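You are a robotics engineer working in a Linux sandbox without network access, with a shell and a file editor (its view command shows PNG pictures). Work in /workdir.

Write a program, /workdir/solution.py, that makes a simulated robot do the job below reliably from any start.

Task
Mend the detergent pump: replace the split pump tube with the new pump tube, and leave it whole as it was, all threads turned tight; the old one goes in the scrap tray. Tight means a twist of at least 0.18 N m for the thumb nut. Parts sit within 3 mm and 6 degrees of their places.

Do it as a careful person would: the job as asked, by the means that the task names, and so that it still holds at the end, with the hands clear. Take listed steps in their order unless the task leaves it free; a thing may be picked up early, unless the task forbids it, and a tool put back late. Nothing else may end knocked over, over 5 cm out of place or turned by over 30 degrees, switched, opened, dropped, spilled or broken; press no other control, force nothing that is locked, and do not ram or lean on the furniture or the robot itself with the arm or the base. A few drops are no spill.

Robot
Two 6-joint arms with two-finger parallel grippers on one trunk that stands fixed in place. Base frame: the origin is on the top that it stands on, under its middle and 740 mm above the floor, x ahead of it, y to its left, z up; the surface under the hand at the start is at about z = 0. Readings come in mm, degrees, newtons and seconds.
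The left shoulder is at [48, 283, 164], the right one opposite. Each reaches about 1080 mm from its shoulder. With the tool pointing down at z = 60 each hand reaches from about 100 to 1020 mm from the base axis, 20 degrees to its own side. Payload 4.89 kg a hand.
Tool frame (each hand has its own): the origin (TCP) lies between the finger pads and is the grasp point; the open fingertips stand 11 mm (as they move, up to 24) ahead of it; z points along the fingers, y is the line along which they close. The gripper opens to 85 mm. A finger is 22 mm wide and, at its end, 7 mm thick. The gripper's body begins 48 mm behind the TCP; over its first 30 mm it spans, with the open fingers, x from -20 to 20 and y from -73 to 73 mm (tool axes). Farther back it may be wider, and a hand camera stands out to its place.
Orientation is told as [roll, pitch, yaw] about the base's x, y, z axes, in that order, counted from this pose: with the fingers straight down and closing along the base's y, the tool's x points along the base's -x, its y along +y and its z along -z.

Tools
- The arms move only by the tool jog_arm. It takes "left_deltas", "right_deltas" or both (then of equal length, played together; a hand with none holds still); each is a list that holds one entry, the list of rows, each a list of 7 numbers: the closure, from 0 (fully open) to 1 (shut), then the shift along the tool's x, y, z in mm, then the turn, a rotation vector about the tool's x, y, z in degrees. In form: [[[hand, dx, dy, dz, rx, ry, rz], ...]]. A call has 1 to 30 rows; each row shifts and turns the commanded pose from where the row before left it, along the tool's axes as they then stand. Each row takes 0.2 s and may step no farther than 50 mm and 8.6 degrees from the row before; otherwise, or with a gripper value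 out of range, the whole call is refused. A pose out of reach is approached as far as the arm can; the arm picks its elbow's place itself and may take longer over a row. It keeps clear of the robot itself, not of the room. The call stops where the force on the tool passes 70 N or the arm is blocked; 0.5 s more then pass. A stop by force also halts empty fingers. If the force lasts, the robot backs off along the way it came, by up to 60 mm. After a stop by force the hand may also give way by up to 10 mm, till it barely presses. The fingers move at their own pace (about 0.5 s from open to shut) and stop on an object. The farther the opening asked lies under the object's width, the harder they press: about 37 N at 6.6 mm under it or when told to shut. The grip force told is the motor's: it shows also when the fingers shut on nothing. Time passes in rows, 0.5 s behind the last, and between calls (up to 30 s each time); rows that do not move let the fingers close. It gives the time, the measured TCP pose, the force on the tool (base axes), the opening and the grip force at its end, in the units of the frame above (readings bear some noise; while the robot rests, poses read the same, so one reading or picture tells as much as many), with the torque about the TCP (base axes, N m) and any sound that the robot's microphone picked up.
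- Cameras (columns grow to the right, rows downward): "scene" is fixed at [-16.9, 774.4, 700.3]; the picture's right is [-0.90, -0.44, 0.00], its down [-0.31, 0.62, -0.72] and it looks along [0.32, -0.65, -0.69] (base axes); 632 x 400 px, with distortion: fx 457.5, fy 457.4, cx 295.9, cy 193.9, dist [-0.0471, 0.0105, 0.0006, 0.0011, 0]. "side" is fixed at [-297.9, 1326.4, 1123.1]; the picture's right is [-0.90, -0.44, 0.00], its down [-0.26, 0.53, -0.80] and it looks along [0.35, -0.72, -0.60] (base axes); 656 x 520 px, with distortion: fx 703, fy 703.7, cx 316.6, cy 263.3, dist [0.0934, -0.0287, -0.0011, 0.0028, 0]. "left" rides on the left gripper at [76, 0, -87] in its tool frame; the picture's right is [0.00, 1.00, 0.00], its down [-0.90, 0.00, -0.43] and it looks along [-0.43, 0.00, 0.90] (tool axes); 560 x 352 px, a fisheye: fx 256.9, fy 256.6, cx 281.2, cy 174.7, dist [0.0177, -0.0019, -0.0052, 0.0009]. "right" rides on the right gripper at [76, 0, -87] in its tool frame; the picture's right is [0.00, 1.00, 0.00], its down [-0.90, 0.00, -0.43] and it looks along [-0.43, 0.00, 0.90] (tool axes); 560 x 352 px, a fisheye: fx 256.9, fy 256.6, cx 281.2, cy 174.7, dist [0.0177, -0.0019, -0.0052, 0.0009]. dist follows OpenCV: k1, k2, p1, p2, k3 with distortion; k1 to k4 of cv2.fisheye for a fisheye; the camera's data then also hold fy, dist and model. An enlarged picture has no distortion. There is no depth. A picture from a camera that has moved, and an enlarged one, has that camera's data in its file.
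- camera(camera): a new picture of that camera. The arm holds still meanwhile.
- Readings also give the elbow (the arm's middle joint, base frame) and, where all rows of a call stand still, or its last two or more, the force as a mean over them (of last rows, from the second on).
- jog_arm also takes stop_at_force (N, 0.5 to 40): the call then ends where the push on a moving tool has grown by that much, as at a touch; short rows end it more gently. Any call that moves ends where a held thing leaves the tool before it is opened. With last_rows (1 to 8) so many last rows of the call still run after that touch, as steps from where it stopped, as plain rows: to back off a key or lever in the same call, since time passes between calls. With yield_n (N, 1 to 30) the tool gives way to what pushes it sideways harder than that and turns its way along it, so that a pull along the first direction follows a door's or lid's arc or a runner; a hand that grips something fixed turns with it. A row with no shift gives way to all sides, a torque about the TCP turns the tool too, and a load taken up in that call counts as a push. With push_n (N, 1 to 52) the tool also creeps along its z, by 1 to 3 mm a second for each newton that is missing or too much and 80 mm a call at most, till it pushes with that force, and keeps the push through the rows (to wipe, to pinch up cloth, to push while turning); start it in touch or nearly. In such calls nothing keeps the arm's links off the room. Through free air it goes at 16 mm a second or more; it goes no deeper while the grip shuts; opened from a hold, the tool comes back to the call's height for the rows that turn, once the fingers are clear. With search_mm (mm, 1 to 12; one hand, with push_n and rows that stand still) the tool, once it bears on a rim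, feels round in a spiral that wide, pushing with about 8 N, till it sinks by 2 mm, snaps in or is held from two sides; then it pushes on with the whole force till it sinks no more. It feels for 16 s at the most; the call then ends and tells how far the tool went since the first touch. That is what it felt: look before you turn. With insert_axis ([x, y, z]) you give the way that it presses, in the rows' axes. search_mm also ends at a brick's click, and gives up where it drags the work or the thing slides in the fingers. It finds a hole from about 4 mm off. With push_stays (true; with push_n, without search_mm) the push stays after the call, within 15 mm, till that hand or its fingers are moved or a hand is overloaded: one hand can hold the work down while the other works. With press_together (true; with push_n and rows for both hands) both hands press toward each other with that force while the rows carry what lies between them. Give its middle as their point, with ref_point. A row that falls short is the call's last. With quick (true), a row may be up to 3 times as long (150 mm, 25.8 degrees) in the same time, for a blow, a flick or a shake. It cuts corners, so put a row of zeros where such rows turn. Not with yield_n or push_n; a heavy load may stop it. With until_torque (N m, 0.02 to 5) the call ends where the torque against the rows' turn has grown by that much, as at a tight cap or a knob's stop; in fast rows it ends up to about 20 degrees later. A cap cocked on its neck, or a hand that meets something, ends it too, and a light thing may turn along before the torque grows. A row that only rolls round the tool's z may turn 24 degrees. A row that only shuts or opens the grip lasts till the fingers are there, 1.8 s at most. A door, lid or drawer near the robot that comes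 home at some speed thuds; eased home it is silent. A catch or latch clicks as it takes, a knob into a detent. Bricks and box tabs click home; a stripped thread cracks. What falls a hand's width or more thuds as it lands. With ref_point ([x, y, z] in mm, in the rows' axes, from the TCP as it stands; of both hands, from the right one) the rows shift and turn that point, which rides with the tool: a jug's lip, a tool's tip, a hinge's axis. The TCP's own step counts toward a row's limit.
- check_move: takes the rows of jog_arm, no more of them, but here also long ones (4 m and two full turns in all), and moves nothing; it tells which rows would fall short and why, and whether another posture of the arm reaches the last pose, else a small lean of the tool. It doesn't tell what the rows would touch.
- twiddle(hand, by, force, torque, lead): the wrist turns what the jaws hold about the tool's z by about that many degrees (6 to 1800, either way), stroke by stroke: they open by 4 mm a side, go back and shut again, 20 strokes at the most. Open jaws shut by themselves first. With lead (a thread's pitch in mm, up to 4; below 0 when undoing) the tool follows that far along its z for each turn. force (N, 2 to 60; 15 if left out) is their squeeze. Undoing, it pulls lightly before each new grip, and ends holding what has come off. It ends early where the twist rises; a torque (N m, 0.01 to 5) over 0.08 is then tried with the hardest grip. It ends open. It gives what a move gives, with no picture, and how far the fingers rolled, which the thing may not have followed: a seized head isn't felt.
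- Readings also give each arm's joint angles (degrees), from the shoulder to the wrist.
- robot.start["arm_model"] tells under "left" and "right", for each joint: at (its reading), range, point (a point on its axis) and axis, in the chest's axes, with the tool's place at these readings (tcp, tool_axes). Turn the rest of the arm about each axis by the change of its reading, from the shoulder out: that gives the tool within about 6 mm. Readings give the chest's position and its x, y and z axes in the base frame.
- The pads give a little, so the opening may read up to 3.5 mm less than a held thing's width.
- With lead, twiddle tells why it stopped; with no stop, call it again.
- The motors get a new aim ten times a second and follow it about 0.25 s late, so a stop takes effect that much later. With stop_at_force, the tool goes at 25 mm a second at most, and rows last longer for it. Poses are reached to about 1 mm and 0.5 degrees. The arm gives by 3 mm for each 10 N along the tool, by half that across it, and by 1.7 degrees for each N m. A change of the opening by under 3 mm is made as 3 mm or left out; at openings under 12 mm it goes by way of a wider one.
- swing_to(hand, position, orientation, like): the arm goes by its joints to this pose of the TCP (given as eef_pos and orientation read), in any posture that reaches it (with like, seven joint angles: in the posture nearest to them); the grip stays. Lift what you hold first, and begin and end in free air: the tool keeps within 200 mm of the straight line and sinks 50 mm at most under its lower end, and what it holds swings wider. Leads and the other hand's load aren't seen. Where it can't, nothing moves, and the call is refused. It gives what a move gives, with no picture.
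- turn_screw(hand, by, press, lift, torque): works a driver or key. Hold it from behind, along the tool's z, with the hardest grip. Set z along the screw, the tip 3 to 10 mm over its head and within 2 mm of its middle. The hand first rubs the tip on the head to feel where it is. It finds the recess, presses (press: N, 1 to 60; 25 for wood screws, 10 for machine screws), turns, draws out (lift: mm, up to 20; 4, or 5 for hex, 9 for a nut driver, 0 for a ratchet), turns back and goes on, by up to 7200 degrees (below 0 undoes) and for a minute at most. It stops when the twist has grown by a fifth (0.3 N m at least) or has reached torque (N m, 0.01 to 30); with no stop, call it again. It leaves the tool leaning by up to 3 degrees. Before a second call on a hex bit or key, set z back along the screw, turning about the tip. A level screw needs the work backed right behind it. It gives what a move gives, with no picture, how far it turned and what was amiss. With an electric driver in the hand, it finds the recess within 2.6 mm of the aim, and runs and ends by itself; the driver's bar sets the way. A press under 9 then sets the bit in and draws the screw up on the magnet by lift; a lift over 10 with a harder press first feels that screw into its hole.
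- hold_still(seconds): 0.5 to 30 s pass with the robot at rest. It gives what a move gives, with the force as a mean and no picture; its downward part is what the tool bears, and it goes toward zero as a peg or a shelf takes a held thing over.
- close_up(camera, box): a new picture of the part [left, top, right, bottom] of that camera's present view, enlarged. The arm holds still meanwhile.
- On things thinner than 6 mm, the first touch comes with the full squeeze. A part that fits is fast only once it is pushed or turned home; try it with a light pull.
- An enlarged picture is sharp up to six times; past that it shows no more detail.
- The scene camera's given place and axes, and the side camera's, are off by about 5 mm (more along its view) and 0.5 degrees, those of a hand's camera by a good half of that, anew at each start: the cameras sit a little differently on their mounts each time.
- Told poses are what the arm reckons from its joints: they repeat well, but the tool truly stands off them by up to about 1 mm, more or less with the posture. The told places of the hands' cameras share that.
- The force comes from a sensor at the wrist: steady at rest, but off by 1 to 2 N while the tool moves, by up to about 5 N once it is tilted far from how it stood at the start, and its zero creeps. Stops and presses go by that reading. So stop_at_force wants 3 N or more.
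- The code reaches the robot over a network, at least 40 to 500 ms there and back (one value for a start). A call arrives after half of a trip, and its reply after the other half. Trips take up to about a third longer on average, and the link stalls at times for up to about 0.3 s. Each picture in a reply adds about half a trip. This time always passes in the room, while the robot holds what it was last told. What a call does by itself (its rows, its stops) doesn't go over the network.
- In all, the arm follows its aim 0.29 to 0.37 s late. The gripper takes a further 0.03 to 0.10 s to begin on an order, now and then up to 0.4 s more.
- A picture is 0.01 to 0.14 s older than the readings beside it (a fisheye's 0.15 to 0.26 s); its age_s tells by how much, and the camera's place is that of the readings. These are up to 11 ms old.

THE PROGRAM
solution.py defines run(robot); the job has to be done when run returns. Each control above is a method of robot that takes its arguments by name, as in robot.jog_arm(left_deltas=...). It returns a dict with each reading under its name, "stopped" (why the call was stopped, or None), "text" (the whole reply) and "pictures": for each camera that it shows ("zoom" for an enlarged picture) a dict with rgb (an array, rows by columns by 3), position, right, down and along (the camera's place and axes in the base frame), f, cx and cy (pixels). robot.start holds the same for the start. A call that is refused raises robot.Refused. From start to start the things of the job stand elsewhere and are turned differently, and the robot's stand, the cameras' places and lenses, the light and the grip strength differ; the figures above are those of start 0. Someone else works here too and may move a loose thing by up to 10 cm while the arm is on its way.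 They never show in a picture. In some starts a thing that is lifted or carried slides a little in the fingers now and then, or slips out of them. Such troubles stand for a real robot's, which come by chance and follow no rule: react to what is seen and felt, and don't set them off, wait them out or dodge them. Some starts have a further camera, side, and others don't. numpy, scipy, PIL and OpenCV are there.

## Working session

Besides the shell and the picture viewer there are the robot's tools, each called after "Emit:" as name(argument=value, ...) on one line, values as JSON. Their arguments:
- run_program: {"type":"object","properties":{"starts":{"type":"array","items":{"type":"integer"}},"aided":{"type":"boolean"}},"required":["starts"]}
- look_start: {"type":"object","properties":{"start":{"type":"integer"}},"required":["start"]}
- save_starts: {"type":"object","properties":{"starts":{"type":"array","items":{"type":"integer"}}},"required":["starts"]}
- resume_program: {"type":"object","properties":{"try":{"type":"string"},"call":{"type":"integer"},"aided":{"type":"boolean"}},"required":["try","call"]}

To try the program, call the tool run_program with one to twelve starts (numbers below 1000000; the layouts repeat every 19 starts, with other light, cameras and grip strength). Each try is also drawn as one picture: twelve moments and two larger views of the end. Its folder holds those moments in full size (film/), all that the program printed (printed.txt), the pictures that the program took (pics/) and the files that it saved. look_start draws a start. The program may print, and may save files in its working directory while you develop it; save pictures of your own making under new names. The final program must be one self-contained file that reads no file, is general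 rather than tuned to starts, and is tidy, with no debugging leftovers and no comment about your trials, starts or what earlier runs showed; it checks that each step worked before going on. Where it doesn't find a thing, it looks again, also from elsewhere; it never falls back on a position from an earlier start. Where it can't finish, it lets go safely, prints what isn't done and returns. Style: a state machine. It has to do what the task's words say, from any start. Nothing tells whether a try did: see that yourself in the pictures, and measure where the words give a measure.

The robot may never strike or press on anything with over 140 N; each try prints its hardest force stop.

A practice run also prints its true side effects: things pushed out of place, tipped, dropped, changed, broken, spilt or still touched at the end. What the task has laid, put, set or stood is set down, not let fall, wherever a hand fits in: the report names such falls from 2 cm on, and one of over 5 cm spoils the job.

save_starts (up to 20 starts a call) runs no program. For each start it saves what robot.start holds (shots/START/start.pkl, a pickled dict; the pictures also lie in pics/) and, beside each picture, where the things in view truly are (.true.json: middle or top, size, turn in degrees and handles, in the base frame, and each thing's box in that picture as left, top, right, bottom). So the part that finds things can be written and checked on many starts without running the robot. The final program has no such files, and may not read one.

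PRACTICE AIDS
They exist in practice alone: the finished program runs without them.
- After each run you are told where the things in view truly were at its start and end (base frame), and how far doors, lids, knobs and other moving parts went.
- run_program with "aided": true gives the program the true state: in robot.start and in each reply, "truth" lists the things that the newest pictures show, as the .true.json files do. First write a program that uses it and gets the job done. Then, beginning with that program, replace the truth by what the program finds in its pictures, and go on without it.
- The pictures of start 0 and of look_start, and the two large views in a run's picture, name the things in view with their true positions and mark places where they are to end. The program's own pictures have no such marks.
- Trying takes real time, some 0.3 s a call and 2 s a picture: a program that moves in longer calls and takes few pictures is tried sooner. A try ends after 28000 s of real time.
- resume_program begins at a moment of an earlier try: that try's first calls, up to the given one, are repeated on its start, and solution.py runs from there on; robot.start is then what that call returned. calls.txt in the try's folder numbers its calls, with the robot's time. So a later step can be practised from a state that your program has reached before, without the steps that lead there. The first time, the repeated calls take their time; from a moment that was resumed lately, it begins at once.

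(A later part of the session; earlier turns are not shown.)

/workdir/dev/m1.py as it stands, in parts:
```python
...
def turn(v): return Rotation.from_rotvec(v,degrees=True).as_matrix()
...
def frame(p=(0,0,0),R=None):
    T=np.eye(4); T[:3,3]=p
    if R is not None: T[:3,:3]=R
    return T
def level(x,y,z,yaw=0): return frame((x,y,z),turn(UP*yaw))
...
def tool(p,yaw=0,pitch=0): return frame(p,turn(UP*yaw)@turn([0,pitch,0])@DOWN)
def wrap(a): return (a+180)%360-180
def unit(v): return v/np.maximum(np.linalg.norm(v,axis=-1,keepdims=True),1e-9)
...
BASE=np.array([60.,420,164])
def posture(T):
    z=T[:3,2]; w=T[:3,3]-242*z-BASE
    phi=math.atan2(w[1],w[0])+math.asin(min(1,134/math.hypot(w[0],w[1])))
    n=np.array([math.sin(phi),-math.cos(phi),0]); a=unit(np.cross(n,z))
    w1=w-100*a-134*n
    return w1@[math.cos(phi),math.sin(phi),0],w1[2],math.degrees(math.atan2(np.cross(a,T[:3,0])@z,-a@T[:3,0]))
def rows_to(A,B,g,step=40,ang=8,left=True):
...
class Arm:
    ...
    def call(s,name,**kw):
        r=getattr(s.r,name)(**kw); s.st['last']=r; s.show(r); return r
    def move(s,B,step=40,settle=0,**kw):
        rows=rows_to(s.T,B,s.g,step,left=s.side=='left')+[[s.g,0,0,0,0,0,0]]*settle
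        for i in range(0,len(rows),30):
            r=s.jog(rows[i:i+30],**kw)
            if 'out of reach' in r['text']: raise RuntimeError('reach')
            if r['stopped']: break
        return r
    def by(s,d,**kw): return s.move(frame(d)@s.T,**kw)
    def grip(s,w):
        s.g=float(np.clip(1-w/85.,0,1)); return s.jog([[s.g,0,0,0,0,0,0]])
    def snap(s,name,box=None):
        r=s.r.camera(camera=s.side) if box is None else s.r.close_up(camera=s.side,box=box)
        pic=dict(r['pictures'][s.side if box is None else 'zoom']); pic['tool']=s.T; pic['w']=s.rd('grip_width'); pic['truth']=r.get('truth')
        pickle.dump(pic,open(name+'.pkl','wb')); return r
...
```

```bash
cd /workdir && cat >> dev/m1.py <<'E'
import builtins
def print(*a):
    with open('log.txt','a') as f: builtins.print(*a,file=f)
def park_right(robot,R):
    m=robot.start['arm_model']['right']
    el=np.array(m['point'][3])+robot.start['chest position']
    R.move(frame(el,turn(np.array(m['axis'][3])*-45))@frame(-el)@R.T)
E
cat > e7.py <<'E'
TUBES=[(286,444,59),(320,354,104),(315,391,-5),(324,357,142),(281,304,-162),(270,354,176),(211,372,-132),(230,361,-119),(288,363,-97),(239,437,-42),(284,341,65),(276,406,-112),(258,414,1),(265,389,-45),(291,364,6),(241,419,-36),(295,368,-173),(329,449,-155),(209,411,-17)]
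def run(robot):
    st={'last':robot.start}
    L=Arm(robot,'left',st); R=Arm(robot,'right',st)
    park_right(robot,R)
    T0=R.T
    R.move(frame(T0[:3,3]+[0,0,100],turn([0,-45,0])@T0[:3,:3])); R.snap('up'); R.move(T0)
    p=L.T[:3,3]
    L.move(tool([p[0]-30,p[1],max(p[2],340)]))
    L.move(tool([400,330,150]))
    def chk(Ts):
        rows=[];A=L.T
        for T in Ts:
            rows+=rows_to(A,T,0,step=200,ang=30); A=T
        r=robot.check_move(left_deltas=[rows]); return r
    print(chk([tool([400,330,50])])); print(chk([tool([200,400,50])]))
    for z in (35,130):
        for ang in (-80,-60,-40,-20,0,20):
            for r in (280,260,240,220,200,180):
                T=tool([60+r*math.cos(math.radians(ang)),420+r*math.sin(math.radians(ang)),z],ang+90)
                t=chk([T])['text']
                if 'short' in t: print(z,ang,r,np.round(posture(T)),t[:200]); break
    for i,(x,y,yaw) in enumerate(TUBES):
        P=level(x,y,0,yaw)@level(0,-33,35)
        rad=unit(P[:2,3]-BASE[:2]); print('layout',i,'r',np.linalg.norm(P[:2,3]-BASE[:2]))
        a=min((yaw+k*90 for k in range(4)),key=lambda a:abs(wrap(a-math.degrees(math.atan2(rad[1],rad[0])))))
        for tilt in (0,20,30,40):
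            for flip in (0,1):
                T=tool(P[:3,3],a+180*flip,-tilt if flip else tilt)@frame((0,0,-15))
                t=chk([frame((*(rad*60),80))@T,frame((0,0,40))@T,T])['text']
                print('  ',tilt,flip,round(wrap(a)),np.round(posture(T)),t[:130].replace('\n','|'))
    for k,(goal) in enumerate([(400,200,100),(330,-130,150),(250,200,100)]):
        G=tool(goal,20*k)
        L.move(frame((0,0,200-L.T[2,3]))@L.T)
        L.move(frame((0,0,200-goal[2]))@G)
        L.move(frame((0,0,20))@G,settle=2); L.move(frame((0,0,4))@G,step=4,settle=0)
        for j in range(3): L.move(frame((0,0,4))@G,settle=1)
        L.move(frame((0,0,-6))@G,step=1,stop_at_force=5)
        for d in ([.3,0,0],[.3,0,0],[-.3,0,0],[-.3,0,0],[0,.3,0],[0,.3,0],[0,-.3,0],[0,-.3,0]): L.by(d,settle=1)
    L.by([0,0,100]); L.grip(0)
    P=level(334,22,0,-40)
    L.move(P@tool([0,-95,200],90)); L.move(P@tool([0,-85,50],90)); L.call('hold_still',seconds=.5)
    for j in range(6): L.move(P@tool([0,-78+2*j,50],90),step=1)
    L.move(P@tool([0,-95,50],90))
E
cat dev/m1.py e7.py > solution.py
```

```text
(no output)
```

Emit:
run_program(starts=[0], aided=true)

```text
start 0: the program ran to its end; ended at 153 s after 277 calls; force stops 0; side effects: none; picture: runs/008_start0/film.png
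truly, at the start (base frame, mm): pump body middle [334.0, 22.0, 53.0], turned -40.0 degrees; new pump tube middle [286.0, 444.0, 22.0], turned 59.0 degrees; pump rotor middle [344.0, 34.0, 73.0], turned -40.0 degrees; pump cover middle [344.0, 34.0, 100.0], turned -40.0 degrees; thumb nut middle [304.0, 67.0, 103.0], turned -40.0 degrees; thumb nut middle [384.0, 0.0, 103.0], turned -40.0 degrees; split pump tube middle [329.0, 16.0, 74.0], turned -40.0 degrees; scrap top [326.0, -208.0, 4.0], turned -83.0 degrees; pump leaflet middle [599.0, 114.0, 133.0], turned -92.0 degrees; scrap tray middle [326.0, -208.0, 15.0], turned -83.0 degrees; spares board middle [329.0, 355.0, 4.0], turned -82.0 degrees
truly, at the end (base frame, mm): pump body middle [339.0, 28.0, 53.0], turned -40.0 degrees; new pump tube middle [286.0, 444.0, 22.0], turned 59.0 degrees; pump rotor middle [349.0, 39.0, 73.0], turned -40.0 degrees; pump cover middle [349.0, 39.0, 100.0], turned -40.0 degrees; thumb nut middle [309.0, 73.0, 103.0], turned -40.0 degrees; thumb nut middle [389.0, 6.0, 103.0], turned -40.0 degrees; split pump tube middle [333.0, 21.0, 74.0], turned -40.0 degrees; scrap top [326.0, -208.0, 4.0], turned -83.0 degrees; scrap tray middle [326.0, -208.0, 15.0], turned -83.0 degrees; pump leaflet middle [599.0, 114.0, 133.0], turned -92.0 degrees; spares board middle [329.0, 355.0, 4.0], turned -82.0 degrees
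```

```bash
cd /workdir; sed 's/J \[[^]]*\]//; s/the arm would meet//g' runs/008_start0/log.txt | grep -v '^t ' | cut -c1-135 | head -16;  sed 's/the arm would meet//g' runs/008_start0/log.txt | awk '/^layout/{printf "\n%s %s r=%d:",$1,$2,$4} /^   /{ if ($0 ~ /short/) printf " [%s,%s no]",$1,$2; else printf " [%s,%s ok]",$1,$2}'
```

```text
{'stopped': None, 'text': 'every row is in reach', 'every row is in reach': '', 'truth': [{'name': 'pump body', 'centre': [334.0, 22.0,
{'stopped': None, 'text': "left hand would fall short: row 2 (row 2:  the robot's body; short by 82.0 mm and 0.0 degrees; no clear post
35 -80 240 [ 99. 113.  56.] left hand would fall short: row 2 (row 2:  the robot's body; short by 23.0 mm and 1.0 degrees; no clear pos
35 -60 240 [ 99. 113.  56.] left hand would fall short: row 2 (row 2:  the robot's body; short by 6.0 mm and 1.0 degrees; no clear post
35 -40 220 [ 74. 113.  52.] left hand would fall short: row 2 (row 2:  the robot's body; short by 22.0 mm and 5.0 degrees; no clear pos
35 -20 220 [ 74. 113.  52.] left hand would fall short: row 3 (row 3:  the robot's body; short by 17.0 mm and 7.0 degrees; no clear pos
35 0 220 [ 74. 113.  52.] left hand would fall short: row 4 (row 4:  the robot's body; short by 19.0 mm and 9.0 degrees; no clear postu
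35 20 240 [ 99. 113.  56.] left hand would fall short: row 4 (row 4:  the robot's body; short by 4.0 mm and 2.0 degrees; no clear postu
130 -80 180 [ 20. 208.  42.] left hand would fall short: row 2 (row 2:  the robot's body; short by 112.0 mm and 4.0 degrees; no clear p
130 -60 180 [ 20. 208.  42.] left hand would fall short: row 2 (row 2:  the robot's body; short by 38.0 mm and 4.0 degrees; no clear po
130 -40 180 [ 20. 208.  42.] left hand would fall short: row 2 (row 2:  the robot's body; short by 10.0 mm and 2.0 degrees; no clear po
130 -20 180 [ 20. 208.  42.] left hand would fall short: row 3 (row 3:  the robot's body; short by 8.0 mm and 3.0 degrees; no clear pos
130 0 180 [ 20. 208.  42.] left hand would fall short: row 4 (row 4:  the robot's body; short by 10.0 mm and 5.0 degrees; no clear post
130 20 180 [ 20. 208.  42.] left hand would fall short: row 4 (row 4:  the robot's body; short by 16.0 mm and 8.0 degrees; no clear pos
layout 0 r 254.38295372649318
   0 0 -31 [116. 128. -64.] every row is in reach

layout 0 r=254: [0,0 ok] [0,1 ok] [20,0 ok] [20,1 ok] [30,0 ok] [30,1 ok] [40,0 ok] [40,1 ok]
layout 1 r=297: [0,0 ok] [0,1 no] [20,0 ok] [20,1 no] [30,0 ok] [30,1 no] [40,0 ok] [40,1 no]
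layout 2 r=259: [0,0 ok] [0,1 ok] [20,0 ok] [20,1 ok] [30,0 ok] [30,1 ok] [40,0 ok] [40,1 ok]
layout 3 r=286: [0,0 ok] [0,1 ok] [20,0 ok] [20,1 ok] [30,0 ok] [30,1 ok] [40,0 ok] [40,1 ok]
layout 4 r=227: [0,0 no] [0,1 ok] [20,0 ok] [20,1 no] [30,0 ok] [30,1 no] [40,0 ok] [40,1 no]
layout 5 r=214: [0,0 no] [0,1 no] [20,0 ok] [20,1 ok] [30,0 ok] [30,1 ok] [40,0 ok] [40,1 ok]
layout 6 r=129: [0,0 no] [0,1 no] [20,0 no] [20,1 no] [30,0 ok] [30,1 ok] [40,0 ok] [40,1 ok]
layout 7 r=147: [0,0 no] [0,1 no] [20,0 ok] [20,1 ok] [30,0 ok] [30,1 ok] [40,0 ok] [40,1 ok]
layout 8 r=202: [0,0 no] [0,1 no] [20,0 ok] [20,1 ok] [30,0 ok] [30,1 ok] [40,0 ok] [40,1 ok]
layout 9 r=157: [0,0 no] [0,1 no] [20,0 ok] [20,1 ok] [30,0 ok] [30,1 ok] [40,0 ok] [40,1 ok]
layout 10 r=270: [0,0 ok] [0,1 ok] [20,0 ok] [20,1 ok] [30,0 ok] [30,1 ok] [40,0 ok] [40,1 ok]
layout 11 r=185: [0,0 no] [0,1 no] [20,0 ok] [20,1 ok] [30,0 ok] [30,1 ok] [40,0 ok] [40,1 ok]
layout 12 r=202: [0,0 no] [0,1 no] [20,0 ok] [20,1 ok] [30,0 ok] [30,1 ok] [40,0 ok] [40,1 ok]
layout 13 r=189: [0,0 no] [0,1 no] [20,0 ok] [20,1 ok] [30,0 ok] [30,1 ok] [40,0 ok] [40,1 ok]
layout 14 r=250: [0,0 ok] [0,1 no] [20,0 ok] [20,1 no] [30,0 ok] [30,1 no] [40,0 ok] [40,1 no]
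layout 15 r=163: [0,0 no] [0,1 no] [20,0 ok] [20,1 ok] [30,0 ok] [30,1 ok] [40,0 ok] [40,1 ok]
layout 16 r=231: [0,0 ok] [0,1 ok] [20,0 ok] [20,1 ok] [30,0 ok] [30,1 ok] [40,0 ok] [40,1 ok]
layout 17 r=261: [0,0 ok] [0,1 ok] [20,0 ok] [20,1 ok] [30,0 ok] [30,1 ok] [40,0 ok] [40,1 ok]
layout 18 r=145: [0,0 no] [0,1 no] [20,0 ok] [20,1 ok] [30,0 ok] [30,1 ok] [40,0 ok] [40,1 ok]
```

```bash
cd /workdir && ls && cat dev/m1.py && cat lib0.py && cat mont.py && cat rect.py
```

```text
dev
e1.py
e2.py
e3.py
e4.py
e5.py
e6.py
e7.py
lib0.py
mont.py
pics
rect.py
runs
shots
show.py
solution.py
start0
v
import math, pickle
import cv2
import numpy as np
from scipy.spatial.transform import Rotation
UP=np.array([0.,0,1])
def turn(v): return Rotation.from_rotvec(v,degrees=True).as_matrix()
def rotvec(R): return Rotation.from_matrix(R).as_rotvec(degrees=True)
def frame(p=(0,0,0),R=None):
    T=np.eye(4); T[:3,3]=p
    if R is not None: T[:3,:3]=R
    return T
def level(x,y,z,yaw=0): return frame((x,y,z),turn(UP*yaw))
DOWN=np.diag([-1.,1,-1])
def tool(p,yaw=0,pitch=0): return frame(p,turn(UP*yaw)@turn([0,pitch,0])@DOWN)
def wrap(a): return (a+180)%360-180
def unit(v): return v/np.maximum(np.linalg.norm(v,axis=-1,keepdims=True),1e-9)
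def split(R):
    axis=np.cross(UP,R[:,2]); lean=unit(axis)*math.degrees(math.atan2(np.linalg.norm(axis),R[2,2]))
    Y=turn(-lean)@R
    return lean,math.degrees(math.atan2(Y[1,0],Y[0,0]))
BASE=np.array([60.,420,164])
def posture(T):
    z=T[:3,2]; w=T[:3,3]-242*z-BASE
    phi=math.atan2(w[1],w[0])+math.asin(min(1,134/math.hypot(w[0],w[1])))
    n=np.array([math.sin(phi),-math.cos(phi),0]); a=unit(np.cross(n,z))
    w1=w-100*a-134*n
    return w1@[math.cos(phi),math.sin(phi),0],w1[2],math.degrees(math.atan2(np.cross(a,T[:3,0])@z,-a@T[:3,0]))
def rows_to(A,B,g,step=40,ang=8,left=True):
    la,ya=split(A[:3,:3]@DOWN); lb,yb=split(B[:3,:3]@DOWN)
    dy=wrap(yb-ya)
    if left: dy+=360*round((posture(B)[2]-posture(A)[2]-dy)/360)
    d=B[:3,3]-A[:3,3]
    n=max(1,math.ceil(np.linalg.norm(d)/step),math.ceil((abs(dy)+np.linalg.norm(lb-la))/ang))
    rows=[];P=A
    for i in range(1,n+1):
        s=i/n; Q=frame(A[:3,3]+s*d,turn(la+s*(lb-la))@turn(UP*(ya+s*dy))@DOWN)
        D=np.linalg.inv(P)@Q; rows.append([g,*D[:3,3].tolist(),*rotvec(D[:3,:3]).tolist()]); P=Q
    return rows
class Arm:
    def __init__(s,robot,side,st): s.r=robot; s.side=side; s.st=st; s.g=0. if s.rd('grip_force')<3 else 1.
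    def rd(s,k): return s.st['last'][s.side+'_'+k]
    @property
    def T(s): return frame(s.rd('eef_pos'),Rotation.from_euler('xyz',s.rd('orientation'),degrees=True).as_matrix()@DOWN)
    def show(s,r):
        print('t',r['time'],s.side,s.rd('eef_pos'),s.rd('orientation'),'F',s.rd('wrist_force'),'M',s.rd('moment'),'w',s.rd('grip_width'),s.rd('grip_force'),'J',s.rd('joint angles'),'STOP' if r['stopped'] else '',r['stopped'] or '', {k:v for k,v in r.items() if not k.startswith(('left_','right_','chest','text','pictures','time','stopped','truth','left joints','right joints'))})
    def jog(s,rows,**kw):
        r=s.r.jog_arm(**{s.side+'_deltas':[rows]},**kw); s.st['last']=r; s.show(r); return r
    def call(s,name,**kw):
        r=getattr(s.r,name)(**kw); s.st['last']=r; s.show(r); return r
    def move(s,B,step=40,settle=0,**kw):
        rows=rows_to(s.T,B,s.g,step,left=s.side=='left')+[[s.g,0,0,0,0,0,0]]*settle
        for i in range(0,len(rows),30):
            r=s.jog(rows[i:i+30],**kw)
            if 'out of reach' in r['text']: raise RuntimeError('reach')
            if r['stopped']: break
        return r
    def by(s,d,**kw): return s.move(frame(d)@s.T,**kw)
    def grip(s,w):
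        s.g=float(np.clip(1-w/85.,0,1)); return s.jog([[s.g,0,0,0,0,0,0]])
    def snap(s,name,box=None):
        r=s.r.camera(camera=s.side) if box is None else s.r.close_up(camera=s.side,box=box)
        pic=dict(r['pictures'][s.side if box is None else 'zoom']); pic['tool']=s.T; pic['w']=s.rd('grip_width'); pic['truth']=r.get('truth')
        pickle.dump(pic,open(name+'.pkl','wb')); return r
def thing(r,name): return [x for x in r['truth'] if x['name']==name]
def park_right(robot,R):
    m=robot.start['arm_model']['right']
    el=np.array(m['point'][3])+robot.start['chest position']
    w=np.array(m['point'][4])+robot.start['chest position']
    d=turn(np.array(m['axis'][3])*(35-m['at'][3]))@(w-el)+el-w
    R.by([0,0,100]); R.by(d-[0,0,100])
import builtins
def print(*a):
    with open('log.txt','a') as f: builtins.print(*a,file=f)
def park_right(robot,R):
    m=robot.start['arm_model']['right']
    el=np.array(m['point'][3])+robot.start['chest position']
    R.move(frame(el,turn(np.array(m['axis'][3])*-45))@frame(-el)@R.T)
import numpy as np, pickle, cv2, math
from scipy.spatial.transform import Rotation as Rot
R0=np.diag([-1.,1.,-1.])
def ori(o): return Rot.from_euler('xyz',o,degrees=True).as_matrix()@R0
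def Rz(a): return Rot.from_euler('z',a,degrees=True).as_matrix()
def down(yaw,pitch=0,roll=0): return ori([roll,pitch,yaw])
class Arm:
    def __init__(s,robot,side,st):
        s.r=robot; s.side=side; s.st=st; s.g=1-st['last'][side+'_grip_width']/85.
        s.g=float(np.clip(s.g,0,1))
        if st['last'][side+'_grip_force']>5: s.g=1.
        s.sync()
    def sync(s): s.cp,s.cR=s.p,s.R
    def rd(s,k): return s.st['last'][s.side+'_'+k]
    @property
    def p(s): return np.array(s.rd('eef_pos'))
    @property
    def R(s): return ori(s.rd('orientation'))
    def jog(s,rows,**kw):
        r=s.r.jog_arm(**{s.side+'_deltas':[[[float(x) for x in row] for row in rows]]},**kw)
        s.st['last']=r
        s.show(r)
        return r
    def show(s,r):
        print('t',r['time'],s.side,s.rd('eef_pos'),s.rd('orientation'),'F',s.rd('wrist_force'),'M',s.rd('moment'),'w',s.rd('grip_width'),s.rd('grip_force'),'J',s.rd('joint angles'),'STOP' if r['stopped'] else '',r['stopped'] or '', {k:v for k,v in r.items() if not k.startswith(('left_','right_','chest','text','pictures','time','stopped','truth','left joints','right joints'))})
    def goto(s,p,R=None,g=None,step=40,turn=8,**kw):
        if g is not None: s.g=g
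        Rc=s.cR; R=Rc if R is None else R
        d=np.array(p,float)-s.cp
        s.cp,s.cR=np.array(p,float),R
        rv=Rot.from_matrix(Rc.T@R).as_rotvec(degrees=True)
        n=max(1,math.ceil(np.linalg.norm(d)/step),math.ceil(np.linalg.norm(rv)/turn))
        rows=[]
        for i in range(n):
            rows.append([s.g,*(Rc.T@d/n),*(rv/n)])
            Rc=Rc@Rot.from_rotvec(rv/n,degrees=True).as_matrix()
        for i in range(0,n,30):
            r=s.jog(rows[i:i+30],**kw)
            if r['stopped']:
                s.sync(); break
        return r
    def grip(s,w):
        s.g=float(np.clip(1-w/85.,0,1))
        return s.jog([[s.g,0,0,0,0,0,0]])
    def call(s,name,**kw):
        r=getattr(s.r,name)(**kw); s.st['last']=r; s.show(r); print(r['text'].split('chest axes')[1][60:]); return r
def save(name,pic):
    pickle.dump(pic,open(name+'.pkl','wb'))
    cv2.imwrite(name+'.png',pic['rgb'][:,:,::-1])
def project(pic,P):
    P=np.atleast_2d(P)-pic['position']
    x,y,z=P@pic['right'],P@pic['down'],P@pic['along']
    m=pic.get('model'); fy=pic.get('fy',pic['f'])
    if m=='fisheye':
        r=np.hypot(x,y); th=np.arctan2(r,z); k=pic['dist']
        td=th*(1+k[0]*th**2+k[1]*th**4+k[2]*th**6+k[3]*th**8)
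        a,b=x*td/np.maximum(r,1e-9),y*td/np.maximum(r,1e-9)
    else:
        a,b=x/z,y/z
        if m=='radial':
            k1,k2,p1,p2,k3=pic['dist']; r2=a*a+b*b; g=1+k1*r2+k2*r2**2+k3*r2**3
            a,b=a*g+2*p1*a*b+p2*(r2+2*a*a),b*g+p1*(r2+2*b*b)+2*p2*a*b
    return np.stack([pic['cx']+pic['f']*a,pic['cy']+fy*b],-1)
def thing(r,name):
    t=r['truth']; t=t['things'] if isinstance(t,dict) else t
    return [x for x in t if x['name']==name]
CAM=np.array([76.,0,-87]); AL=np.array([-0.431,0,0.902])
def view(arm,target,dist,yaw,pitch):
    R=down(yaw,pitch)
    p=np.array(target,float)-R@(CAM+AL*dist)
    return arm.goto(p,R)
def tr(robot,name=None,cam='left',only=('pump','thumb','new','split')):
    r=robot.camera(camera=cam)
    if name: save(name,r['pictures'][cam])
    for t in r['truth']:
        if t['name'].startswith(only) and 'leaflet' not in t['name']: print('   T',t['name'],t['centre'],t['yaw'],t['tilt'],t['foot_top_z'])
    return r
def zoom(robot,name,box,cam='left'):
    z=robot.close_up(camera=cam,box=[int(b) for b in box]); save(name,z['pictures']['zoom']); return z['pictures']['zoom']
def zat(robot,name,P,half,cam='left'):
    pic=robot.camera(camera=cam)['pictures'][cam]
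    u,v=project(pic,P)[0]
    h=half*257/np.linalg.norm(pic['position']-np.array(P))
    return zoom(robot,name,[max(0,u-h),max(0,v-h),min(560,u+h),min(352,v+h)],cam)
def place(robot,L,xy,z,w,R=None):
    L.goto([*L.cp[:2],190])
    L.goto([*xy,190],R)
    L.goto([*xy,z+8])
    L.goto([*xy,z-4],step=1.5,stop_at_force=4)
    L.grip(w)
    L.goto([*xy,190])
import sys,cv2,numpy as np
def mont(out,files,cols=3,rot=False,scale=1.0,gamma=1.0):
    ims=[cv2.imread(f) if isinstance(f,str) else f for f in files]
    if rot: ims=[cv2.rotate(i,cv2.ROTATE_180) for i in ims]
    ims=[cv2.resize(i,None,fx=scale,fy=scale,interpolation=cv2.INTER_CUBIC if scale>1 else cv2.INTER_AREA) for i in ims]
    h=max(i.shape[0] for i in ims); w=max(i.shape[1] for i in ims)
    rows=(len(ims)+cols-1)//cols
    M=np.zeros((rows*h,cols*w,3),np.uint8)
    for k,i in enumerate(ims):
        M[k//cols*h:k//cols*h+i.shape[0],k%cols*w:k%cols*w+i.shape[1]]=i
    if gamma!=1: M=(255*(M/255.)**gamma).astype(np.uint8)
    cv2.imwrite(out,M)
if __name__=='__main__':
    import argparse
    a=argparse.ArgumentParser(); a.add_argument('out'); a.add_argument('f',nargs='+'); a.add_argument('-c',type=int,default=3); a.add_argument('-r',action='store_true'); a.add_argument('-s',type=float,default=1); a.add_argument('-g',type=float,default=1)
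    a=a.parse_args(); mont(a.out,a.f,a.c,a.r,a.s,a.g)
import pickle,numpy as np,cv2,sys
from lib0 import project,Rz
def rect(f,org,yaw,z,half=85,s=6,grid=True,c=(0,-15)):
    pic=pickle.load(open(f,'rb')) if isinstance(f,str) else f
    g=(np.arange(2*half*s)+.5)/s-half
    X,Y=np.meshgrid(g+c[0],-g+c[1])
    P=np.stack([X,Y,0*X+z],-1).reshape(-1,3)@Rz(yaw).T+[org[0],org[1],0]
    uv=project(pic,P).reshape(*X.shape,2).astype(np.float32)
    im=cv2.remap(pic['rgb'],uv[...,0],uv[...,1],cv2.INTER_CUBIC)[:,:,::-1].copy()
    im=(255*(im/255.)**.7).astype(np.uint8)
    ov=im.copy()
    for k in range(-200,200,10):
        a=int((k-c[0]+half)*s); b=int((half-k+c[1])*s)
        cv2.line(ov,(a,0),(a,9999),(0,255,255),1); cv2.line(ov,(0,b),(9999,b),(0,255,255),1)
        cv2.putText(im,str(k),(a+2,12),0,.4,(0,0,255),1); cv2.putText(im,str(k),(2,b-2),0,.4,(0,0,255),1)
    return cv2.addWeighted(im,.75,ov,.25,0)
if __name__=='__main__':
    R='runs/006_start7/'
    cv2.imwrite('v/a.png',np.hstack([rect(R+'body2.pkl',(274,110),-89,89,s=6),rect(R+'rot0.pkl',(274,110),-89,72,s=6)]))
```

```bash
cd /workdir && ls runs/008_start0 && grep '^t ' runs/008_start0/log.txt | head -100
```

```text
calls.txt
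film
film.png
log.txt
pics
printed.txt
solution.py
up.pkl
t 3.0 right [572.2, -180.2, 747.8] [11.1, -43.7, -4.5] F [0.9, 1.1, 0.0] M [-0.13, 0.05, -0.11] w 85.1 0.0 J [11.4, 2.0, 0.0, 46.4, 93.2, 90.1, 11.5]   {}
t 5.2 right [571.7, -180.5, 847.4] [81.4, -86.6, -73.3] F [2.4, 3.5, -0.4] M [-0.04, -0.07, -0.57] w 85.1 0.1 J [13.8, -6.0, 0.0, 71.4, 154.9, 95.7, 3.5]   {}
t 7.8 right [573.0, -179.9, 747.4] [11.1, -43.6, -4.8] F [0.6, 1.4, 0.2] M [-0.16, 0.07, -0.16] w 85.1 0.0 J [11.5, 2.1, 0.0, 46.3, 93.2, 90.2, 11.7]   {}
t 9.2 left [556.5, 239.8, 340.2] [0.0, -0.1, 0.0] F [0.3, 0.2, -0.2] M [-0.02, 0.03, -0.01] w 85.1 0.0 J [5.3, 2.5, 0.0, 88.5, 91.1, 90.0, 5.3]   {}
t 11.5 left [399.1, 330.2, 150.4] [-0.2, -0.1, 0.0] F [0.4, 1.0, 0.2] M [-0.12, 0.04, 0.01] w 85.1 0.1 J [-7.7, -17.2, 0.0, 134.2, 117.1, 89.8, -7.7]   {}
t 64.5 left [399.3, 329.4, 199.8] [0.0, -0.1, 0.0] F [0.2, 0.1, -0.4] M [-0.02, 0.02, -0.01] w 85.1 0.1 J [-7.5, -20.5, 0.0, 128.4, 108.0, 90.0, -7.5]   {}
t 66.1 left [400.5, 200.3, 199.5] [0.2, 0.0, 0.0] F [0.4, 0.2, -0.1] M [-0.03, 0.04, -0.01] w 85.1 0.1 J [13.7, -11.4, 0.0, 122.2, 110.8, 90.2, 13.7]   {}
t 67.7 left [399.5, 200.1, 120.4] [0.0, 0.0, 0.0] F [0.6, 0.1, 0.4] M [-0.01, 0.07, 0.0] w 85.1 0.0 J [13.6, -5.3, 0.0, 130.3, 125.0, 90.0, 13.6]   {}
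t 69.5 left [399.8, 199.3, 104.0] [0.0, 0.0, 0.0] F [0.2, 0.3, 0.2] M [-0.03, 0.01, 0.01] w 85.1 0.1 J [13.7, -3.5, 0.0, 131.6, 128.2, 90.0, 13.7]   {}
t 70.8 left [400.3, 200.6, 104.0] [0.0, 0.0, 0.0] F [0.0, 0.2, -0.4] M [-0.02, -0.02, 0.01] w 85.1 0.1 J [13.5, -3.5, 0.0, 131.7, 128.2, 90.0, 13.5]   {}
t 72.0 left [400.0, 199.6, 103.9] [0.0, 0.0, 0.0] F [0.3, 0.5, 0.2] M [-0.06, 0.03, 0.0] w 85.1 0.0 J [13.7, -3.5, 0.0, 131.7, 128.2, 90.0, 13.7]   {}
t 73.2 left [400.5, 200.9, 103.9] [0.0, 0.0, 0.0] F [0.4, 0.5, 0.6] M [-0.05, 0.04, 0.01] w 85.1 0.1 J [13.5, -3.5, 0.0, 131.7, 128.2, 90.0, 13.5]   {}
t 76.0 left [398.8, 199.3, 94.5] [0.0, 0.0, 0.0] F [0.3, -0.3, 0.3] M [0.06, 0.02, 0.01] w 85.1 0.2 J [13.7, -2.5, 0.0, 132.5, 130.1, 90.0, 13.7]   {}
t 77.3 left [399.7, 199.6, 93.3] [0.0, 0.0, 0.0] F [0.0, -0.4, 0.4] M [0.07, -0.02, 0.01] w 85.1 0.0 J [13.6, -2.3, 0.0, 132.5, 130.3, 90.0, 13.7]   {}
t 78.5 left [399.7, 199.6, 93.3] [0.0, 0.0, 0.0] F [-0.2, -0.1, 0.6] M [0.03, -0.04, 0.01] w 85.1 0.1 J [13.6, -2.3, 0.0, 132.6, 130.3, 90.0, 13.7]   {}
t 79.8 left [399.7, 199.6, 93.3] [0.0, 0.0, 0.0] F [0.1, -0.1, 0.5] M [0.02, 0.01, 0.0] w 85.1 0.1 J [13.6, -2.3, 0.0, 132.5, 130.3, 90.0, 13.7]   {}
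t 81.0 left [399.7, 199.6, 93.3] [0.0, 0.0, 0.0] F [-0.2, 0.1, 0.7] M [0.0, -0.04, 0.01] w 85.1 0.1 J [13.6, -2.3, 0.0, 132.5, 130.3, 90.0, 13.7]   {}
t 82.2 left [399.7, 199.6, 93.3] [0.0, 0.0, 0.0] F [0.0, -0.2, 0.7] M [0.04, -0.01, 0.01] w 85.1 0.1 J [13.6, -2.3, 0.0, 132.5, 130.3, 90.0, 13.7]   {}
t 83.5 left [399.7, 199.6, 93.3] [0.0, 0.0, 0.0] F [0.1, 0.0, 0.5] M [0.01, 0.0, 0.01] w 85.1 0.1 J [13.6, -2.3, 0.0, 132.5, 130.3, 90.0, 13.7]   {}
t 84.7 left [399.7, 199.6, 93.3] [0.0, 0.0, 0.0] F [-0.1, 0.0, 0.5] M [0.01, -0.03, 0.01] w 85.1 0.0 J [13.6, -2.3, 0.0, 132.5, 130.3, 90.0, 13.7]   {}
t 85.9 left [399.7, 199.6, 93.3] [0.0, 0.0, 0.0] F [-0.1, 0.1, 0.4] M [0.0, -0.02, 0.01] w 85.1 0.0 J [13.6, -2.3, 0.0, 132.5, 130.3, 90.0, 13.7]   {}
t 87.4 left [399.0, 199.7, 200.6] [-0.4, 0.0, 0.0] F [0.3, -0.2, 0.1] M [0.03, 0.04, 0.0] w 85.1 0.1 J [13.5, -11.7, 0.0, 122.2, 110.6, 89.6, 13.5]   {}
t 90.2 left [329.7, -130.1, 199.3] [0.3, 0.0, 20.1] F [0.5, 0.5, 0.3] M [-0.06, 0.06, -0.01] w 85.1 0.0 J [51.3, 17.6, 0.0, 91.4, 108.7, 90.1, 71.4]   {}
t 91.6 left [330.9, -130.2, 170.0] [0.0, 0.1, 20.1] F [-0.1, -0.1, 0.9] M [0.04, -0.03, 0.0] w 85.1 0.1 J [51.1, 18.9, 0.0, 94.2, 113.1, 89.9, 71.2]   {}
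t 93.4 left [330.0, -130.1, 153.4] [0.0, 0.1, 20.1] F [0.7, 0.3, 0.2] M [-0.03, 0.08, 0.01] w 85.1 0.0 J [51.2, 19.8, 0.0, 95.6, 115.4, 89.9, 71.3]   {}
t 94.7 left [329.6, -130.4, 154.7] [0.0, 0.1, 19.6] F [0.5, 0.5, 0.2] M [-0.07, 0.06, 0.0] w 85.1 0.0 J [51.2, 19.7, 0.0, 95.5, 115.3, 89.9, 70.8]   {}
t 96.1 left [330.2, -129.1, 154.6] [0.0, 0.1, 20.1] F [0.6, 0.4, 0.4] M [-0.04, 0.08, -0.01] w 85.1 0.2 J [51.1, 19.6, 0.0, 95.7, 115.3, 89.9, 71.2]   {}
t 97.3 left [329.6, -130.6, 153.5] [0.1, -0.4, 20.1] F [0.4, 0.0, 0.4] M [0.01, 0.04, 0.0] w 85.1 0.0 J [51.4, 19.8, 0.0, 95.6, 115.5, 90.4, 71.5]   {}
t 100.1 left [330.4, -130.1, 143.9] [0.0, 0.1, 20.1] F [-0.2, -0.2, 0.5] M [0.03, -0.03, 0.01] w 85.1 0.0 J [51.2, 20.4, 0.0, 96.3, 116.7, 89.9, 71.3]   {}
t 101.4 left [331.2, -130.0, 142.8] [0.0, 0.1, 20.1] F [-0.3, -0.1, 0.5] M [0.01, -0.05, 0.01] w 85.1 0.0 J [51.1, 20.5, 0.0, 96.4, 116.9, 89.9, 71.2]   {}
t 102.6 left [331.2, -130.0, 142.8] [0.0, 0.1, 20.1] F [0.0, -0.2, 0.4] M [0.02, 0.0, 0.01] w 85.1 0.1 J [51.1, 20.5, 0.0, 96.4, 116.9, 89.9, 71.2]   {}
t 103.8 left [331.2, -130.0, 142.8] [0.0, 0.1, 20.1] F [-0.4, 0.2, 0.6] M [-0.04, -0.07, 0.01] w 85.1 0.1 J [51.1, 20.5, 0.0, 96.4, 116.9, 89.9, 71.2]   {}
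t 105.1 left [331.2, -130.0, 142.8] [0.0, 0.1, 20.1] F [-0.2, -0.2, 0.7] M [0.02, -0.04, 0.01] w 85.1 0.0 J [51.1, 20.5, 0.0, 96.4, 116.9, 89.9, 71.2]   {}
t 106.3 left [331.2, -130.0, 142.8] [0.0, 0.1, 20.1] F [-0.2, 0.1, 0.5] M [-0.02, -0.04, 0.0] w 85.1 0.0 J [51.1, 20.5, 0.0, 96.4, 116.9, 89.9, 71.2]   {}
t 107.5 left [331.2, -130.0, 142.8] [0.0, 0.1, 20.1] F [-0.2, 0.1, 0.8] M [-0.03, -0.04, 0.01] w 85.1 0.0 J [51.1, 20.5, 0.0, 96.4, 116.9, 89.9, 71.2]   {}
t 108.7 left [331.2, -130.0, 142.8] [0.0, 0.1, 20.1] F [-0.1, 0.3, 0.7] M [-0.05, -0.02, 0.01] w 85.1 0.1 J [51.1, 20.5, 0.0, 96.4, 116.9, 89.9, 71.2]   {}
t 110.0 left [331.2, -130.0, 142.8] [0.0, 0.1, 20.1] F [-0.5, -0.3, 0.4] M [0.03, -0.07, 0.01] w 85.1 0.1 J [51.1, 20.5, 0.0, 96.4, 116.9, 89.9, 71.2]   {}
t 111.2 left [331.2, -129.8, 200.2] [-0.1, 0.0, 20.1] F [0.1, 0.2, -0.6] M [-0.02, -0.01, -0.01] w 85.1 0.1 J [51.1, 17.4, 0.0, 91.6, 109.0, 89.9, 71.2]   {}
t 113.8 left [250.8, 200.2, 199.5] [-0.3, 0.5, 39.8] F [-0.2, 0.1, 0.2] M [0.02, -0.03, -0.01] w 85.1 0.0 J [21.1, -32.2, 0.0, 134.3, 102.2, 89.4, 60.8]   {}
t 115.5 left [250.3, 200.4, 120.2] [0.3, -0.3, 39.7] F [0.1, -0.2, 0.3] M [0.03, 0.01, 0.01] w 85.1 0.0 J [21.9, -26.2, 0.0, 144.0, 117.8, 90.4, 61.7]   {}
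t 117.3 left [250.2, 200.3, 104.0] [-0.2, -0.1, 40.2] F [0.1, -0.1, 0.6] M [0.03, 0.0, 0.01] w 85.1 0.0 J [21.7, -24.7, 0.0, 146.2, 121.7, 90.0, 61.9]   {}
t 118.5 left [250.0, 200.4, 104.0] [-0.2, -0.2, 40.2] F [0.0, 0.1, 0.7] M [0.01, -0.02, 0.01] w 85.1 0.1 J [21.7, -24.7, 0.0, 146.2, 121.7, 90.0, 61.9]   {}
t 119.8 left [249.4, 199.2, 103.8] [0.4, 0.2, 39.7] F [-0.2, 0.6, 0.4] M [-0.07, -0.05, 0.0] w 85.1 0.0 J [22.0, -24.1, 0.0, 145.7, 121.2, 90.0, 61.7]   {}
t 121.0 left [250.2, 200.6, 103.8] [-0.1, 0.3, 40.2] F [0.6, 0.3, 0.5] M [-0.03, 0.08, 0.0] w 85.1 0.1 J [21.3, -24.7, 0.0, 146.1, 121.4, 89.7, 61.5]   {}
t 124.0 left [249.8, 200.4, 94.1] [-0.2, -0.2, 40.2] F [0.1, 0.4, -0.3] M [-0.05, 0.0, 0.01] w 85.1 0.0 J [21.7, -23.5, 0.0, 147.3, 124.1, 90.1, 61.9]   {}
t 125.2 left [249.8, 200.4, 93.8] [-0.2, -0.2, 40.2] F [0.0, 0.1, 0.2] M [-0.01, 0.0, 0.01] w 85.1 0.0 J [21.7, -23.4, 0.0, 147.3, 124.2, 90.1, 61.9]   {}
t 126.4 left [249.8, 200.4, 93.7] [-0.2, -0.2, 40.2] F [0.2, 0.1, 0.2] M [-0.01, 0.02, 0.01] w 85.1 0.1 J [21.7, -23.4, 0.0, 147.3, 124.2, 90.1, 61.9]   {}
t 127.6 left [249.8, 200.4, 93.8] [-0.2, -0.2, 40.2] F [0.1, 0.4, 0.4] M [-0.05, 0.01, 0.01] w 85.1 0.1 J [21.7, -23.4, 0.0, 147.3, 124.2, 90.1, 61.9]   {}
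t 128.9 left [249.8, 200.4, 93.8] [-0.2, -0.2, 40.2] F [0.1, 0.1, 0.3] M [-0.01, 0.01, 0.0] w 85.1 0.0 J [21.7, -23.4, 0.0, 147.3, 124.2, 90.1, 61.9]   {}
t 130.1 left [249.8, 200.4, 93.8] [-0.2, -0.2, 40.2] F [0.1, 0.3, 0.5] M [-0.02, 0.0, 0.01] w 85.1 0.0 J [21.7, -23.4, 0.0, 147.3, 124.2, 90.1, 61.9]   {}
t 131.4 left [249.8, 200.4, 93.7] [-0.2, -0.2, 40.2] F [-0.1, 0.3, 0.4] M [-0.03, -0.02, 0.01] w 85.1 0.1 J [21.7, -23.4, 0.0, 147.3, 124.2, 90.1, 61.9]   {}
t 132.6 left [249.8, 200.4, 93.8] [-0.2, -0.2, 40.2] F [0.0, 0.4, 0.3] M [-0.05, 0.0, 0.01] w 85.1 0.1 J [21.7, -23.4, 0.0, 147.3, 124.2, 90.1, 61.9]   {}
t 133.8 left [249.8, 200.4, 93.8] [-0.2, -0.2, 40.2] F [0.4, 0.4, 0.6] M [-0.05, 0.04, 0.01] w 85.1 0.1 J [21.7, -23.4, 0.0, 147.3, 124.2, 90.1, 61.9]   {}
t 135.2 left [249.8, 200.0, 194.0] [-0.4, -0.2, 40.2] F [0.2, 0.7, 0.0] M [-0.09, 0.01, 0.0] w 85.1 0.1 J [21.8, -32.1, 0.0, 135.2, 103.5, 90.0, 62.0]   {}
t 136.9 left [249.7, 200.0, 193.7] [0.0, -0.3, 40.2] F [-0.1, 0.8, -0.5] M [-0.11, -0.02, -0.01] w 0.0 29.9 J [22.0, -31.8, 0.0, 135.0, 103.3, 90.2, 62.2]   {}
t 139.1 left [271.5, -51.9, 200.0] [0.4, 0.0, 49.6] F [0.4, 0.6, 0.5] M [-0.08, 0.05, 0.0] w 0.0 30.2 J [50.8, 4.9, 0.0, 106.7, 111.3, 90.0, 100.4]   {}
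t 140.7 left [281.0, -43.1, 50.4] [-0.2, -0.1, 50.2] F [0.1, -0.3, 0.9] M [0.05, -0.01, 0.0] w 0.0 29.4 J [49.4, 16.4, 0.0, 119.1, 135.6, 90.2, 99.6]   {}
t 142.0 left [280.9, -43.0, 50.7] [-0.3, -0.1, 50.2] F [0.1, 0.3, 0.6] M [-0.04, -0.01, 0.0] w 0.0 29.5 J [49.4, 16.3, 0.0, 119.1, 135.7, 90.2, 99.6]   {}
t 144.2 left [283.0, -38.5, 49.6] [-0.3, -0.1, 50.1] F [0.6, -0.2, -0.1] M [0.05, 0.06, -0.01] w 0.0 30.0 J [48.9, 16.1, 0.0, 119.7, 136.0, 90.2, 99.1]   {}
t 145.8 left [284.9, -35.5, 49.5] [-0.1, 0.3, 50.1] F [-0.2, -0.2, -0.1] M [-0.02, 0.0, -0.01] w 0.0 29.7 J [48.3, 15.9, 0.0, 120.0, 136.0, 89.7, 98.4]   {}
t 147.1 left [285.1, -35.5, 50.0] [0.5, 0.2, 49.7] F [-4.9, -3.6, -0.5] M [0.04, -0.05, 0.01] w 0.0 27.3 J [48.3, 16.0, 0.0, 119.5, 135.1, 89.8, 97.9]   {}
t 148.7 left [288.1, -33.8, 51.0] [-0.2, 0.0, 50.1] F [-5.4, -5.0, 1.3] M [-0.04, 0.04, 0.01] w 0.0 27.1 J [48.0, 15.7, 0.0, 120.0, 135.9, 90.0, 98.1]   {}
t 150.2 left [288.9, -32.1, 51.0] [-0.3, 0.0, 50.1] F [-4.8, -6.9, 2.0] M [0.0, 0.03, -0.02] w 0.0 26.6 J [47.8, 15.6, 0.0, 120.2, 136.0, 90.0, 97.9]   {}
t 151.6 left [290.2, -30.1, 50.6] [0.1, 0.0, 50.0] F [-6.0, -6.0, 3.7] M [0.02, -0.12, -0.01] w 0.0 27.3 J [47.5, 15.6, 0.0, 120.2, 135.7, 90.0, 97.5]   {}
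t 152.6 left [274.4, -49.1, 48.0] [0.2, -0.3, 50.1] F [0.3, 0.6, 0.1] M [-0.07, 0.04, 0.0] w 0.0 29.8 J [50.5, 17.1, 0.0, 118.5, 135.3, 90.3, 100.6]   {}
```

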